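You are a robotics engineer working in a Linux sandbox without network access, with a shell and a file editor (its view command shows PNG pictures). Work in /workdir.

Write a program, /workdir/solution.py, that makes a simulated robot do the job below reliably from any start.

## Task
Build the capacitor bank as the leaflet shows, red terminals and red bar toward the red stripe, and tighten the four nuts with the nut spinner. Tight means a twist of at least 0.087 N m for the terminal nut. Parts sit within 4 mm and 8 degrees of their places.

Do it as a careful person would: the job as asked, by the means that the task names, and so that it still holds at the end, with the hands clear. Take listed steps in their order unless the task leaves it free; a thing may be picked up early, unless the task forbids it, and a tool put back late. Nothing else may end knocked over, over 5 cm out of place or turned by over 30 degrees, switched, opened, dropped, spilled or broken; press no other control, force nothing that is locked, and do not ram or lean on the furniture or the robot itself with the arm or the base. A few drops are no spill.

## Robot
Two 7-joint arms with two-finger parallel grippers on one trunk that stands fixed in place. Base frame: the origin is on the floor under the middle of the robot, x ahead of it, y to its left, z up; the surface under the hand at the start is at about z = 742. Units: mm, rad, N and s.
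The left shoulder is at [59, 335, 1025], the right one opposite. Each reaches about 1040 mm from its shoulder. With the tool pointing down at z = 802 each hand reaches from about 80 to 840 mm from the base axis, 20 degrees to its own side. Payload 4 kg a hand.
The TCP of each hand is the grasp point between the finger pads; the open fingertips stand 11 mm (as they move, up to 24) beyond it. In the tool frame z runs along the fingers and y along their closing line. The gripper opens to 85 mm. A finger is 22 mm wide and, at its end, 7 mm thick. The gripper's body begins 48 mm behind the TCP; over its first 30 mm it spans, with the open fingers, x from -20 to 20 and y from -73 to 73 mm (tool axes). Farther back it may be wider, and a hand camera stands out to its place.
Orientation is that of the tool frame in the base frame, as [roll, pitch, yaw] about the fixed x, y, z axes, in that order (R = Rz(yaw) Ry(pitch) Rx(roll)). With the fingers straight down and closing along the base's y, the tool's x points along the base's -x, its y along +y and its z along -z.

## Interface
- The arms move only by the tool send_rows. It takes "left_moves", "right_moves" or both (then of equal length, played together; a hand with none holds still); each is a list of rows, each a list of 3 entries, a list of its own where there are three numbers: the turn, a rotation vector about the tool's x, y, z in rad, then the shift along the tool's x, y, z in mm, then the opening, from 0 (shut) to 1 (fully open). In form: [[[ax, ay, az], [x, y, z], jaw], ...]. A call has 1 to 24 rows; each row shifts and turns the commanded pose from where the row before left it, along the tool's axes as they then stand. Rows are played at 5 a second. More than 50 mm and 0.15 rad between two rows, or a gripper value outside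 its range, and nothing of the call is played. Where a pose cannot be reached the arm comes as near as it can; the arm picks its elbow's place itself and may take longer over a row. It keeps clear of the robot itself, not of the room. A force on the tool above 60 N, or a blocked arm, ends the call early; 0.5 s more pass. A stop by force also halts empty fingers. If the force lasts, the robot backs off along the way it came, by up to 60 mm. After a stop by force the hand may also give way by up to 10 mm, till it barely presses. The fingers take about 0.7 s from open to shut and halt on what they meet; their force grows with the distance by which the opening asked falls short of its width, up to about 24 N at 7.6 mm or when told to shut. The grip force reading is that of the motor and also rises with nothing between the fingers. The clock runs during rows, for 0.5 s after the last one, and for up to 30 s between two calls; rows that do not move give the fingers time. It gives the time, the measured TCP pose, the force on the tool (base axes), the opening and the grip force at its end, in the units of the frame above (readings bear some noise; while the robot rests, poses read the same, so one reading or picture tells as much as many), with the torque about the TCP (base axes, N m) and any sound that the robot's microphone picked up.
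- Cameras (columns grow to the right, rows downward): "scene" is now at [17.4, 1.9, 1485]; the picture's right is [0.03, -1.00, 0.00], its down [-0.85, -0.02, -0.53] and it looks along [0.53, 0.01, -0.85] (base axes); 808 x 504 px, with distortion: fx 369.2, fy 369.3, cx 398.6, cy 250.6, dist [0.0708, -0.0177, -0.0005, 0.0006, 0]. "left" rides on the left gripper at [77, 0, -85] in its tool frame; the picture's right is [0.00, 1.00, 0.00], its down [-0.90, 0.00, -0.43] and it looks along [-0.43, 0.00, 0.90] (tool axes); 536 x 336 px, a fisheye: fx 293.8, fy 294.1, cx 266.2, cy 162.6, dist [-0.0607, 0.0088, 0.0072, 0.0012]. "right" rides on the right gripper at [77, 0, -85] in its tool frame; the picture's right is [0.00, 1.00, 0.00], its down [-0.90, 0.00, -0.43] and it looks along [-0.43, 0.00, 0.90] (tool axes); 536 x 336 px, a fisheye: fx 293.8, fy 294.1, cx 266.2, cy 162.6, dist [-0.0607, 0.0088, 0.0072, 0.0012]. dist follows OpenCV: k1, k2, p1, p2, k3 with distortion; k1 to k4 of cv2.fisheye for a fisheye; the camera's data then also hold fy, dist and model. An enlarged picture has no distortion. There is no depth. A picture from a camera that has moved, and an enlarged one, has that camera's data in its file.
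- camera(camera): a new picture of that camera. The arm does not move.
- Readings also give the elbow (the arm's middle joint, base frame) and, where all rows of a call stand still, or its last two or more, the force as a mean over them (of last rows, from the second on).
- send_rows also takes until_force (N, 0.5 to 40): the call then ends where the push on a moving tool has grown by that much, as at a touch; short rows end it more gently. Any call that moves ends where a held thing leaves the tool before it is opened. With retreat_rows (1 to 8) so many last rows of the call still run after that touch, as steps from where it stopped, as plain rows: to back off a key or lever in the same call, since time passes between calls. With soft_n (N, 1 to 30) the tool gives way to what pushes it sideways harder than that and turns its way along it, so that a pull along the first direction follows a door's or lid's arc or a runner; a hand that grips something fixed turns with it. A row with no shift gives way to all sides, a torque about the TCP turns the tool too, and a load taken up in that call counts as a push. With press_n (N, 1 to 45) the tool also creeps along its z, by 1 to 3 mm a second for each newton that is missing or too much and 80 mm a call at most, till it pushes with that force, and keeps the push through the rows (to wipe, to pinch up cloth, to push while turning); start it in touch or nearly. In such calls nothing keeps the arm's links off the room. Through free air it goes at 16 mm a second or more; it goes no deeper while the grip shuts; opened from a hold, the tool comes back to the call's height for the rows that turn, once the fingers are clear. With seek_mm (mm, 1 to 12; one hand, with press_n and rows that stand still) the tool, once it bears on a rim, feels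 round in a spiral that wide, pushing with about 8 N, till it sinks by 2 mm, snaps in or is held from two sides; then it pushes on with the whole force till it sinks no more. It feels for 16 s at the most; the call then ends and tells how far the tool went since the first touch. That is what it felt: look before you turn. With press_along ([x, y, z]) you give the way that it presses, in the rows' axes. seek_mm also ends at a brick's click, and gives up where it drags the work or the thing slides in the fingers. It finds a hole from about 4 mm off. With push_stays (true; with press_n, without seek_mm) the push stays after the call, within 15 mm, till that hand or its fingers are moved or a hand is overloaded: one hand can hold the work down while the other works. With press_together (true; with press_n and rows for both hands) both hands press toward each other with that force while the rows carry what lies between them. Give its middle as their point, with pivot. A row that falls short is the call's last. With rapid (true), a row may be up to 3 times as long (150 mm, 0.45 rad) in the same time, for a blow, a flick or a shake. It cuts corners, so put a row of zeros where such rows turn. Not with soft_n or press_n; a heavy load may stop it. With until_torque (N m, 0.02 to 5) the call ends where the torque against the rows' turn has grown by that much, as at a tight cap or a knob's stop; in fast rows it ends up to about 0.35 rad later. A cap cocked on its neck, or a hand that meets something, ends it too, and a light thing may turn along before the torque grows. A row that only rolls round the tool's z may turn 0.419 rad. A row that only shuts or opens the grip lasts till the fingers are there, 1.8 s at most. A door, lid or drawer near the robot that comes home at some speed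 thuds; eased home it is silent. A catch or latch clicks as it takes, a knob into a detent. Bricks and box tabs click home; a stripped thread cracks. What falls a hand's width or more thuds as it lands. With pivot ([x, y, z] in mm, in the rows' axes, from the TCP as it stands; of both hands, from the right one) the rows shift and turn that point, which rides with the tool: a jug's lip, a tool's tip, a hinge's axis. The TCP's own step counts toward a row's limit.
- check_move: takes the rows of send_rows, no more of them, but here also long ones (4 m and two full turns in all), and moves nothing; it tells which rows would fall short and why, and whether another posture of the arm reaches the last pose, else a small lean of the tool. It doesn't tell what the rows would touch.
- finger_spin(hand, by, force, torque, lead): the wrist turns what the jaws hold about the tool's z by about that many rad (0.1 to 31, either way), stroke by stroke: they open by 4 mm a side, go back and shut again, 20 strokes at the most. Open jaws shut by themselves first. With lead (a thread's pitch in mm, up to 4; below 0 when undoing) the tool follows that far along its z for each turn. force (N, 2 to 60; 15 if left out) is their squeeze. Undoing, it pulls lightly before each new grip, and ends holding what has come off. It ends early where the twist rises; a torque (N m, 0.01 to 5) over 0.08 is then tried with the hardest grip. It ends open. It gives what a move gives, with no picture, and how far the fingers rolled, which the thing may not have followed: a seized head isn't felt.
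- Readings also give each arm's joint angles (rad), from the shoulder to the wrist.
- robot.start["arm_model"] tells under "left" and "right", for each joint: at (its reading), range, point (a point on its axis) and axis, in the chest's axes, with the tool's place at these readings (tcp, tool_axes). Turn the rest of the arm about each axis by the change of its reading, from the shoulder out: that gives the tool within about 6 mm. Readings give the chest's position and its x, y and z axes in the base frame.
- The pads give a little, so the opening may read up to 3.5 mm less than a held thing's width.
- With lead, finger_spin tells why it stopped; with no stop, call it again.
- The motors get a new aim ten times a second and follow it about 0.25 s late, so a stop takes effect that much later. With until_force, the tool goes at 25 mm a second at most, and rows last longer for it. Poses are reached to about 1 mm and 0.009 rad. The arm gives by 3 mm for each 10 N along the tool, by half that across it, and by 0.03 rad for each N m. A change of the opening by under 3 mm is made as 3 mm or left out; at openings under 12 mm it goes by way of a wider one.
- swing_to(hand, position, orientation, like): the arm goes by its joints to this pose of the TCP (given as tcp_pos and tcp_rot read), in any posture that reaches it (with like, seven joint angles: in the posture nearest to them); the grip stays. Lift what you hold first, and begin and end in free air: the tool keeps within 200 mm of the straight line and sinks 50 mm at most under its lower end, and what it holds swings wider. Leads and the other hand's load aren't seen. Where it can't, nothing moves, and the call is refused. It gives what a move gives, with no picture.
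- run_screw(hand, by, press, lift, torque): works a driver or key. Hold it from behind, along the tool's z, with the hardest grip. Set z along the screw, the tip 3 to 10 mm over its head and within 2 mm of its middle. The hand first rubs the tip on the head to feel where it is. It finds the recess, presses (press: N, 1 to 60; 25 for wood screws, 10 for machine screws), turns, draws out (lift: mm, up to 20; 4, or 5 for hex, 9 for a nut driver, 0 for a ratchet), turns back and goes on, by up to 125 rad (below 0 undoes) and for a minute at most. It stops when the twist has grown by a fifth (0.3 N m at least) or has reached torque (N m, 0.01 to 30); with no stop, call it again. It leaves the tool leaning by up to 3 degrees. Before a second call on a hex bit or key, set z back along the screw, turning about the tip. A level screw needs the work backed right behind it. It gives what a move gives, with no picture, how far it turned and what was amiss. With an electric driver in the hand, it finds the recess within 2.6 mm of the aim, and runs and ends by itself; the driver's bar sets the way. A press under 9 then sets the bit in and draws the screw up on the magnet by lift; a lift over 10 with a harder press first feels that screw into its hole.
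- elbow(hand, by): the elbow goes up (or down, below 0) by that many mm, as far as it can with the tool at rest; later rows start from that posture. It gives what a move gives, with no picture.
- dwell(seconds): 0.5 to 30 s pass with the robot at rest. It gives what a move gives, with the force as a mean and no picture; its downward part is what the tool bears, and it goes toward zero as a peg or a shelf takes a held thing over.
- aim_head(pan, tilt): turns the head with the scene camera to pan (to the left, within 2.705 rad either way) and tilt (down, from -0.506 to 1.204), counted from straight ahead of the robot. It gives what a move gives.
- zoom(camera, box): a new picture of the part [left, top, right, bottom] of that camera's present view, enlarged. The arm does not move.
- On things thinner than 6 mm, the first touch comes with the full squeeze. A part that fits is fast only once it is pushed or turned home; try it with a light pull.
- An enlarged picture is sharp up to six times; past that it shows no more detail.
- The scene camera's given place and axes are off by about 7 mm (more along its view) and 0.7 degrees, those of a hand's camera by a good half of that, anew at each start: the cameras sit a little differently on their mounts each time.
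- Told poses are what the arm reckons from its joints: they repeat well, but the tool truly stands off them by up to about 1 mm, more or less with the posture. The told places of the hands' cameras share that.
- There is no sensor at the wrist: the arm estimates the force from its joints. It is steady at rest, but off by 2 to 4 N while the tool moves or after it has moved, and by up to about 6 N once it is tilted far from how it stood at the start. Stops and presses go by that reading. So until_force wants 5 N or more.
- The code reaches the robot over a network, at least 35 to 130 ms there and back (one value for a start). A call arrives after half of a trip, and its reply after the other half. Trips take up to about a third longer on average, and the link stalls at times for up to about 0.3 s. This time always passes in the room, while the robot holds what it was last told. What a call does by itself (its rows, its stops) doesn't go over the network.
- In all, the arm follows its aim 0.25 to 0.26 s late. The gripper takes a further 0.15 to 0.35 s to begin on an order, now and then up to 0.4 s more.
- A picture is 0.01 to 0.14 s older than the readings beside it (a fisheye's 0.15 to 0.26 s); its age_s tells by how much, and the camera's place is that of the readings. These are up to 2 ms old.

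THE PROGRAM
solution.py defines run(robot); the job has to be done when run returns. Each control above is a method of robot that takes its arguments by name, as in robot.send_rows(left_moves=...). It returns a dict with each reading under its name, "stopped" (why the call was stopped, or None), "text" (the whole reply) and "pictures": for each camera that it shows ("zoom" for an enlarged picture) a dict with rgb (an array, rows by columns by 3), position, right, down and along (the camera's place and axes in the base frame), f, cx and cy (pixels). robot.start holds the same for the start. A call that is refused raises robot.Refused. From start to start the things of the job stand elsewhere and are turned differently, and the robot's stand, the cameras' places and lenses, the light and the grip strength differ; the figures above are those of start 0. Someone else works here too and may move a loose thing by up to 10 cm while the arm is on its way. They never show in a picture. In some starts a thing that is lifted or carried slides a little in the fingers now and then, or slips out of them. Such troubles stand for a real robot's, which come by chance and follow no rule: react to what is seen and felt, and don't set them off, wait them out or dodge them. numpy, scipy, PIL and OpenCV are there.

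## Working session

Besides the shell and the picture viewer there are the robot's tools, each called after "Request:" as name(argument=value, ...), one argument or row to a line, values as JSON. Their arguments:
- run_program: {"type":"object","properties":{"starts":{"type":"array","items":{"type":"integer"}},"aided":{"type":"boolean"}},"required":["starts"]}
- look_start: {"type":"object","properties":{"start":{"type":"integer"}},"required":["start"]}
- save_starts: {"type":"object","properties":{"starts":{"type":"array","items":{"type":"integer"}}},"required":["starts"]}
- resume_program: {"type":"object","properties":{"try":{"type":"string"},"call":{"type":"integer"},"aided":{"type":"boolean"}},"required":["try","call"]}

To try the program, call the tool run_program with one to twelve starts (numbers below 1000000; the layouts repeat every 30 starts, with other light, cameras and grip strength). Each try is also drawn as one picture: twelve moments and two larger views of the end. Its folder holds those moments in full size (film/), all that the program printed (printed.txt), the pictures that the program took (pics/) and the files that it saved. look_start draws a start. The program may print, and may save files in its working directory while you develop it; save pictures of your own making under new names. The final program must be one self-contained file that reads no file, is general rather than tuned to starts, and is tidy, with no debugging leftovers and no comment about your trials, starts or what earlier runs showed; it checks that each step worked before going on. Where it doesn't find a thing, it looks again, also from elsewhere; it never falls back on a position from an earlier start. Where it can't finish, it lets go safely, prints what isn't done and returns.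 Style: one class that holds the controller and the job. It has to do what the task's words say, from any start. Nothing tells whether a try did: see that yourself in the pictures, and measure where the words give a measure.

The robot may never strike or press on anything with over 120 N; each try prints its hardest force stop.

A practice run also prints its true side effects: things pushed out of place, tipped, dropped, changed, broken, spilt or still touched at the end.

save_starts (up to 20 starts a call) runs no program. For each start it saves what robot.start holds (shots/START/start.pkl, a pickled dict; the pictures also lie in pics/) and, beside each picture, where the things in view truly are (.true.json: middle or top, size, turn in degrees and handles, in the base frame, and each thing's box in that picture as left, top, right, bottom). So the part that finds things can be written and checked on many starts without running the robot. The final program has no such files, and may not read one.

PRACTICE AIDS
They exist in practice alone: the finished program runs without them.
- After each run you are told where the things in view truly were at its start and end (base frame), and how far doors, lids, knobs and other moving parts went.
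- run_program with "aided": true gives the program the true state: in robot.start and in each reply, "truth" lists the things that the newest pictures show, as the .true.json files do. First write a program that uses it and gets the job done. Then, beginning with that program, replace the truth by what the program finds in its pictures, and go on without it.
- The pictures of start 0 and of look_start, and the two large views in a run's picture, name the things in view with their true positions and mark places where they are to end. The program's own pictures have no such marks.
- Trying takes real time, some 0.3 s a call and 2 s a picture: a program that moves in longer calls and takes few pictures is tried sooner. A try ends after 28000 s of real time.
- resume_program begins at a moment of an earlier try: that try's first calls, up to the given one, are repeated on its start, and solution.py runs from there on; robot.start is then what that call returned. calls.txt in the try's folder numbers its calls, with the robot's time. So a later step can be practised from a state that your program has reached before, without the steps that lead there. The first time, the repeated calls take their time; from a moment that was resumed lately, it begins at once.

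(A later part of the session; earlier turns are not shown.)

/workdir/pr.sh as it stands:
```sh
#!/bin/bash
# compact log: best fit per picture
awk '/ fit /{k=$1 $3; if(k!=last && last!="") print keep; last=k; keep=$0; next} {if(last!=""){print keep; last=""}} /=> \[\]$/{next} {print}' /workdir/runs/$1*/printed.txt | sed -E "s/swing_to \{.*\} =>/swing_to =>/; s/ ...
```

```bash
cd /workdir; for s in 61 43 92; do echo == $s; cut -c1-200 runs/020_start$s/log.txt | head -14; done; for s in 123 94 35; do echo == $s; cut -c1-200 runs/020_start$s/log.txt | head -14 | grep -E "again|until|range|fine"; done; grep near runs/020_start61/log.txt
```

```text
== 61
still sd 0.032 mean -0.038 | -0.06 -0.02 -0.02 0.00 -0.07 -0.07 0.01 -0.07
dwell -0.07 -0.07 -0.05 -0.07 -0.05
fine sd 0.050 mean -0.017 | -0.06 -0.08 -0.01 -0.05 -0.08 0.03 0.07 -0.09 -0.01 0.06 -0.02 -0.06 0.03 -0.02 -0.03 0.05
0.04 sd 0.058 mean -0.012 | 0.06 -0.05 -0.10 -0.12 -0.13 0.07 0.04 0.03 -0.03 0.01 0.00 -0.01 0.01 0.00 0.02 0.01
0.04 again sd 0.058 mean -0.001 | -0.05 0.11 -0.01 0.00 0.06 -0.04 -0.05 0.11 0.01 0.07 -0.03 -0.06 -0.05 -0.06 0.02 -0.05
to and fro sd 0.070 mean 0.011 | -0.01 0.04 -0.06 0.06 0.08 -0.02 0.14 0.10 0.00 0.01 0.13 -0.04 -0.06 -0.06 -0.06 -0.08
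jiggle sd 0.065 -0.08 -0.09 -0.01 0.00 -0.02 0.00 0.04 0.09 0.10 -0.13 -0.01 0.02
range sd 0.042 mean 0.001 | 0.02 0.01 -0.05 0.04 0.02 0.00 -0.08 0.02 0.09 -0.03 -0.02 -0.01 0.04 -0.04
range again sd 0.058 mean 0.018 | 0.02 -0.02 -0.02 -0.04 0.08 -0.03 0.09 0.11 0.12 -0.06 -0.03 -0.02 0.01 0.04
back sd 0.089 mean -0.011 | -0.04 -0.02 0.15 -0.07 0.20 -0.02 -0.02 0.03 -0.11 0.05 -0.05 -0.13 -0.04 -0.08
until 0.1 0.75!(-0.11) 3.58!(0.06) 3.28!(0.04)
until 0.15 5.08(-0.04) 2.99!(-0.10) 5.08(-0.01)
until 0.22 5.08(0.01) 5.08(-0.03) 5.07(0.01)
closed 0.0 0.0
== 43
still sd 0.056 mean -0.056 | -0.10 -0.07 -0.01 -0.01 -0.01 -0.18 -0.03 -0.04
dwell -0.03 -0.04 -0.05 -0.06 -0.04
fine sd 0.070 mean -0.057 | -0.01 0.05 -0.11 -0.06 0.02 0.02 -0.16 -0.16 -0.18 -0.08 -0.07 -0.11 0.03 -0.04 -0.04 -0.02
0.04 sd 0.049 mean -0.129 | -0.17 -0.06 -0.18 -0.13 -0.15 -0.10 -0.12 -0.16 -0.24 -0.13 -0.14 -0.11 -0.05 -0.06 -0.17 -0.10
0.04 again sd 0.039 mean -0.113 | -0.14 -0.16 -0.15 -0.12 -0.11 -0.09 -0.12 -0.04 -0.07 -0.15 -0.11 -0.16 -0.13 -0.08 -0.14 -0.03
to and fro sd 0.058 mean -0.099 | -0.17 -0.05 -0.18 -0.12 -0.01 -0.17 -0.12 -0.13 -0.10 -0.04 -0.11 -0.18 -0.11 -0.02 -0.02 -0.05
jiggle sd 0.056 -0.03 -0.03 -0.12 -0.09 -0.15 -0.15 -0.09 -0.17 -0.19 -0.08 -0.04 -0.03
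range sd 0.061 mean -0.086 | -0.20 -0.01 -0.06 -0.12 -0.09 -0.15 -0.10 -0.17 -0.08 -0.09 0.04 -0.08 -0.02 -0.08
range again sd 0.061 mean -0.100 | -0.08 -0.09 -0.09 -0.06 -0.03 -0.05 -0.19 -0.18 -0.12 -0.14 -0.03 -0.04 -0.23 -0.07
back sd 0.067 mean -0.091 | -0.14 -0.01 -0.18 -0.08 -0.03 -0.19 -0.11 -0.10 -0.18 0.02 -0.10 -0.11 0.01 -0.07
until 0.1 5.08(-0.14) 5.08(-0.15) 4.05!(-0.07)
until 0.15 4.58!(-0.02) 2.10!(-0.05) 5.07(-0.07)
until 0.22 5.07(-0.06) 5.07(0.02) 5.07(-0.07)
closed 0.0 0.0
== 92
still sd 0.037 mean -0.031 | -0.02 -0.05 -0.11 -0.04 -0.03 -0.02 -0.01 0.03
dwell 0.03 0.02 0.04 0.04 0.04
fine sd 0.044 mean -0.034 | -0.03 -0.10 0.06 -0.06 -0.02 -0.04 -0.05 -0.06 0.00 -0.03 -0.14 -0.03 0.00 -0.04 -0.03 0.02
0.04 sd 0.067 mean 0.006 | 0.01 0.07 0.08 0.07 -0.04 0.05 0.08 0.03 0.01 -0.11 -0.09 0.07 0.06 -0.11 -0.02 -0.06
0.04 again sd 0.034 mean 0.006 | 0.05 0.04 0.00 0.02 -0.02 -0.08 0.00 -0.01 -0.02 0.05 0.02 -0.04 0.02 0.04 -0.01 0.03
to and fro sd 0.055 mean -0.014 | -0.09 -0.07 0.05 -0.12 0.00 0.04 0.08 -0.07 0.01 0.04 -0.01 -0.06 0.01 0.03 -0.03 -0.03
jiggle sd 0.058 -0.12 -0.06 -0.07 0.00 0.05 -0.02 -0.02 0.03 0.02 0.05 0.05 0.09
range sd 0.063 mean 0.029 | 0.02 0.05 0.09 -0.07 -0.06 -0.04 -0.05 0.06 0.08 0.05 0.09 0.04 0.15 0.00
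range again sd 0.054 mean 0.019 | 0.04 -0.02 0.05 0.05 0.11 0.00 0.07 -0.06 0.00 0.04 -0.03 0.05 0.06 -0.10
back sd 0.064 mean 0.008 | -0.02 0.01 0.00 0.02 0.08 -0.08 -0.02 0.13 -0.08 0.06 0.03 0.04 0.05 -0.11
until 0.1 0.23!(0.00) 0.11!(-0.02) 1.23!(-0.03)
until 0.15 5.07(0.11) 0.30!(-0.01) 5.07(0.05)
until 0.22 5.08(0.09) 5.08(-0.04) 5.07(0.00)
closed 0.0 0.0
== 123
fine sd 0.069 mean 0.013 | -0.05 0.04 -0.04 0.00 0.04 -0.14 -0.05 -0.02 0.07 0.02 -0.05 0.03 0.03 0.06 0.13 0.14
0.04 again sd 0.076 mean -0.027 | -0.05 -0.17 0.10 -0.05 0.05 -0.02 0.00 0.01 -0.03 0.06 0.06 -0.12 -0.18 -0.04 -0.03 -0.03
range sd 0.108 mean -0.073 | -0.03 -0.09 0.08 -0.04 0.00 -0.28 -0.05 -0.05 -0.13 -0.22 0.04 -0.19 0.10 -0.16
range again sd 0.052 mean -0.011 | -0.03 0.04 -0.02 -0.13 -0.01 0.07 0.00 -0.01 0.05 -0.07 0.03 -0.05 -0.06 0.03
until 0.1 3.17!(0.00) 0.05!(0.05) 0.51!(-0.09)
until 0.15 0.43!(-0.05) 0.74!(-0.08) 0.04!(-0.15)
until 0.22 5.07(0.09) 5.07(-0.17) 5.07(-0.09)
== 94
fine sd 0.087 mean -0.054 | -0.16 -0.18 -0.03 -0.15 -0.15 -0.12 0.11 0.07 -0.05 0.04 -0.10 0.02 -0.10 -0.07 0.03 -0.02
0.04 again sd 0.067 mean -0.056 | -0.05 -0.04 -0.03 -0.02 0.07 -0.04 -0.08 -0.06 -0.12 -0.18 -0.09 0.05 -0.15 -0.10 -0.10 0.04
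range sd 0.053 mean -0.053 | -0.03 -0.16 0.00 0.00 -0.05 0.01 -0.01 -0.05 -0.05 -0.08 -0.12 0.01 -0.13 -0.08
range again sd 0.076 mean -0.048 | -0.25 -0.14 -0.02 -0.11 0.03 0.01 -0.10 0.02 0.02 -0.05 -0.04 0.00 -0.05 0.01
until 0.1 0.56!(-0.08) 0.40!(-0.15) 3.18!(-0.03)
until 0.15 3.93!(0.08) 5.08(-0.11) 0.01!(-0.17)
until 0.22 0.99!(-0.10) 5.07(0.01) 5.08(0.05)
== 35
fine sd 0.053 mean 0.113 | 0.15 0.21 0.21 0.16 0.07 0.03 0.11 0.04 0.11 0.08 0.12 0.12 0.10 0.16 0.10 0.04
0.04 again sd 0.090 mean 0.131 | 0.12 0.10 0.01 0.19 0.06 0.23 0.05 0.08 0.25 0.23 0.15 0.12 0.03 0.13 0.33 0.02
range sd 0.062 mean 0.080 | 0.14 0.14 0.07 0.19 0.06 0.01 0.03 0.11 -0.02 0.03 0.11 0.10 0.15 0.00
range again sd 0.090 mean 0.072 | 0.15 0.02 -0.11 0.05 0.19 -0.04 0.03 0.13 0.11 0.08 0.15 0.02 0.00 0.23
until 0.1 5.07(0.12) 5.07(0.14) 5.07(0.13)
until 0.15 5.08(0.09) 5.08(0.09) 0.14!(0.07)
until 0.22 5.07(0.11) 5.07(0.21) 5.08(0.15)
near 960 250 (-0.3 -0.1 -0.2 | -0.0 -0.2 -0.1) [0.213, -0.033, 0.232, 2.197, 0.009, 0.979, 0.012]
near 960 235 (1.1 -0.2 0.0 | -0.1 0.6 -0.1) [0.213, -0.079, 0.225, 2.238, 0.019, 0.969, -0.002]
near 960 220 (-0.7 0.4 0.6 | -0.0 0.0 0.4) [0.213, -0.112, 0.216, 2.267, 0.028, 0.984, -0.007]
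near 960 205 (0.2 -0.2 -0.3 | -0.0 0.0 -0.1) [0.211, -0.15, 0.209, 2.295, 0.037, 0.995, -0.026]
near 960 190 (0.5 0.1 -0.3 | -0.0 0.0 -0.1) [0.209, -0.19, 0.199, 2.325, 0.045, 1.005, -0.04]
near 960 175 (-0.6 0.4 0.6 | -0.0 0.0 -0.1) [0.208, -0.234, 0.187, 2.356, 0.051, 1.016, -0.054]
near 960 160 (0.3 -0.4 -0.8 | -0.0 0.0 -0.1) [0.204, -0.278, 0.18, 2.379, 0.056, 1.037, -0.061]
near 900 250 (-0.2 0.3 1.8 | 0.1 -0.6 0.4) [0.195, 0.101, 0.237, 2.32, -0.033, 0.735, 0.073]
near 900 235 (0.4 0.0 -0.8 | -0.0 0.5 0.0) [0.199, 0.049, 0.237, 2.367, -0.017, 0.719, 0.049]
near 900 220 (0.1 0.0 0.0 | -0.0 -0.2 -0.1) [0.201, 0.023, 0.234, 2.396, -0.007, 0.726, 0.037]
near 900 205 (-0.9 0.2 0.6 | 0.3 0.1 -0.2) [0.206, -0.019, 0.225, 2.44, 0.014, 0.717, 0.005]
near 900 190 (0.2 -0.2 -0.8 | 0.0 -0.2 0.3) [0.201, -0.051, 0.227, 2.466, 0.017, 0.73, 0.017]
near 900 175 (-0.3 -0.1 0.1 | -0.4 0.1 -0.2) [0.195, -0.093, 0.227, 2.505, 0.021, 0.726, 0.01]
near 900 160 (0.3 0.4 0.2 | 0.3 0.1 0.3) [0.094, -0.129, 0.106, 2.532, 0.03, 0.735, -0.005]
```

```bash
cd /workdir; ./pr.sh 018_start65 190 | grep -n -A22 "start_nut 3 ->" | cut -c1-200; ./pr.sh 018_start65 190 | grep -B9 "start_nut [123] ->" | grep -E "fit|check_hold|lower"; ls runs/018_start65/*stud*.jpg runs/018_start65/*nut*.jpg | tail -22
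```

```text
192:[374 t585 r1039] start_nut 3 -> None
193-[374 t585 r1039] attempt g 3 -> True
194-=== MARK g 3 call 375 t 586.5
195-   [379] fit holder q=0.81 (634.2 16.6 741.4 | -93.8) d=(0.7 0.8 0.0 | 2.2)
196-[379 t594 r1048] sight left holder [634.47  16.38 741.37] -> True
197-   [381] fit nut q=0.30 (638.4 78.8 757.4 | -93.2) d=(0.6 -0.1 0.0 | 0.6)
198-   [383] fit nut q=0.27 (635.5 37.6 757.4 | -92.3) d=(-0.0 -0.2 0.0 | 1.5)
199-   [385] fit nut q=0.33 (632.5 -4.4 757.4 | -93.9) d=(0.0 -0.3 0.0 | -0.1)
200-   [387] fit nut q=1.00 (629.9 -46.1 757.4 | -94.0) d=(-0.2 -0.1 0.0 | -0.2)
201-[387 t598 r1058] plan nut -> [0.81, left, (0.0 0.0 24.3 | 180.0 0.0 30.0), 0]
202-   [392] fit nut q=1.00 (630.0 -45.6 757.4 | -94.1) d=(-0.5 0.1 0.0 | -0.0)
203-[394 t612 r1073] lower left (630.0 -45.6 781.7 | -180.0 0.0 -64.1) -> 0.34 F [-0.2, -1.3, 2.0] w 20.5
204-[396 t615 r1077] grip left 0 -> 9.90 F [-0.3, -1.8, 1.2] w 9.9
205-   [399] fit nut q=1.00 (630.7 -45.5 780.8 | -0.2 0.6 -94.0) d=(0.2 0.1 1.3 | -0.3 0.4 0.0)
206-[399 t617 r1081] check_hold left -> True (0.2 0.0 23.0 | 179.7 -0.4 30.0)
207-[399 t617 r1081] pick left nut (0.0 0.0 24.3 | 180.0 0.0 30.0) -> True
208-[399 t617 r1081] fetch nut [(404.3 -54.1 842.4 | -75.8), (404.3 -54.1 842.4 | 104.2)] -> [left, 0]
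209-   [403] fit stud q=0.73 (405.0 -53.4 842.4 | -75.8) d=(-0.5 0.8 0.0 | -0.0)
210-[403 t631 r1108] sees left (404.3 -54.4 865.4 | 180.0 0.0 100.6) [stud] -> True
211-   [408] fit nut q=0.94 (404.2 -53.4 868.2 | -0.4 0.5 70.7) d=(0.1 0.2 0.5 | -0.1 0.1 0.0)
212-[408 t635 r1117] check_hold left -> True (0.4 -0.2 22.5 | 179.7 -0.5 29.9)
213-[410 t637 r1121] lower left (405.2 -53.8 860.9 | -180.0 0.0 100.7) 5 -> 2.98 F [0.8, 0.2, 2.4] w 9.9
214-[413 t649 r1158] grip left 14 -> 13.10 F [-1.3, -2.5, 2.0] w 13.1
   [273] fit stud q=0.86 (383.3 -59.1 842.4 | -75.8) d=(-0.3 0.5 0.0 | -0.0)
   [278] fit nut q=0.82 (383.0 -59.3 867.7 | -0.3 0.3 68.6) d=(0.1 0.2 0.1 | 0.0 0.1 0.2)
[278 t437 r716] check_hold left -> True (1.4 -0.2 24.1 | 179.9 -0.3 29.8)
[282 t440 r724] lower left (383.8 -60.5 862.4 | 180.0 0.0 98.4) 5 -> 3.66 F [0.7, -0.8, 2.1] w 9.9
   [288] fit nut q=1.00 (383.1 -58.8 841.4 | 125.3) d=(0.4 0.0 0.0 | 0.2)
   [316] fit stud q=0.86 (419.9 -113.4 842.4 | -75.8) d=(-0.7 0.6 0.0 | -0.0)
   [321] fit nut q=1.00 (419.9 -113.0 867.3 | -0.2 0.1 67.8) d=(-0.1 0.1 0.1 | 0.0 0.1 0.1)
[321 t504 r852] check_hold left -> True (0.9 -0.4 23.6 | 179.9 -0.3 30.0)
[325 t507 r861] lower left (420.4 -114.3 862.0 | 180.0 0.0 97.8) 5 -> 3.79 F [0.3, 0.0, 0.8] w 9.9
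   [331] fit nut q=1.00 (419.3 -114.0 841.4 | 124.3) d=(-0.1 0.8 0.0 | 0.4)
   [358] fit stud q=1.00 (398.4 -118.5 842.4 | -75.8) d=(-1.0 0.4 0.0 | -0.0)
   [363] fit nut q=0.94 (398.3 -117.8 867.2 | -0.1 0.3 66.1) d=(-0.3 -0.2 0.5 | -0.0 0.1 0.0)
[363 t568 r994] check_hold left -> True (-0.5 -0.0 23.1 | 179.9 -0.3 29.7)
[368 t572 r1005] lower left (398.3 -118.0 861.5 | 180.0 0.0 95.8) 5 -> 3.95 F [0.7, 0.0, 2.0] w 9.9
   [374] fit nut q=0.87 (398.2 -118.3 841.4 | 137.0) d=(0.3 -0.0 -0.0 | 17.7)
runs/018_start65/f0436_nut.jpg
runs/018_start65/f0443_nut.jpg
runs/018_start65/f0445_nut.jpg
runs/018_start65/f0451_nut.jpg
runs/018_start65/f0453_nut.jpg
runs/018_start65/f0459_nut.jpg
runs/018_start65/f0461_nut.jpg
runs/018_start65/f0467_nut.jpg
runs/018_start65/f0469_nut.jpg
runs/018_start65/f0475_nut.jpg
runs/018_start65/f0487_nut.jpg
runs/018_start65/f0489_nut.jpg
runs/018_start65/f0493_nut.jpg
runs/018_start65/f0497_nut.jpg
runs/018_start65/f0501_nut.jpg
runs/018_start65/f0505_nut.jpg
runs/018_start65/f0517_nut.jpg
runs/018_start65/f0519_nut.jpg
runs/018_start65/f0523_nut.jpg
runs/018_start65/f0527_nut.jpg
runs/018_start65/f0531_nut.jpg
runs/018_start65/f0535_nut.jpg
```

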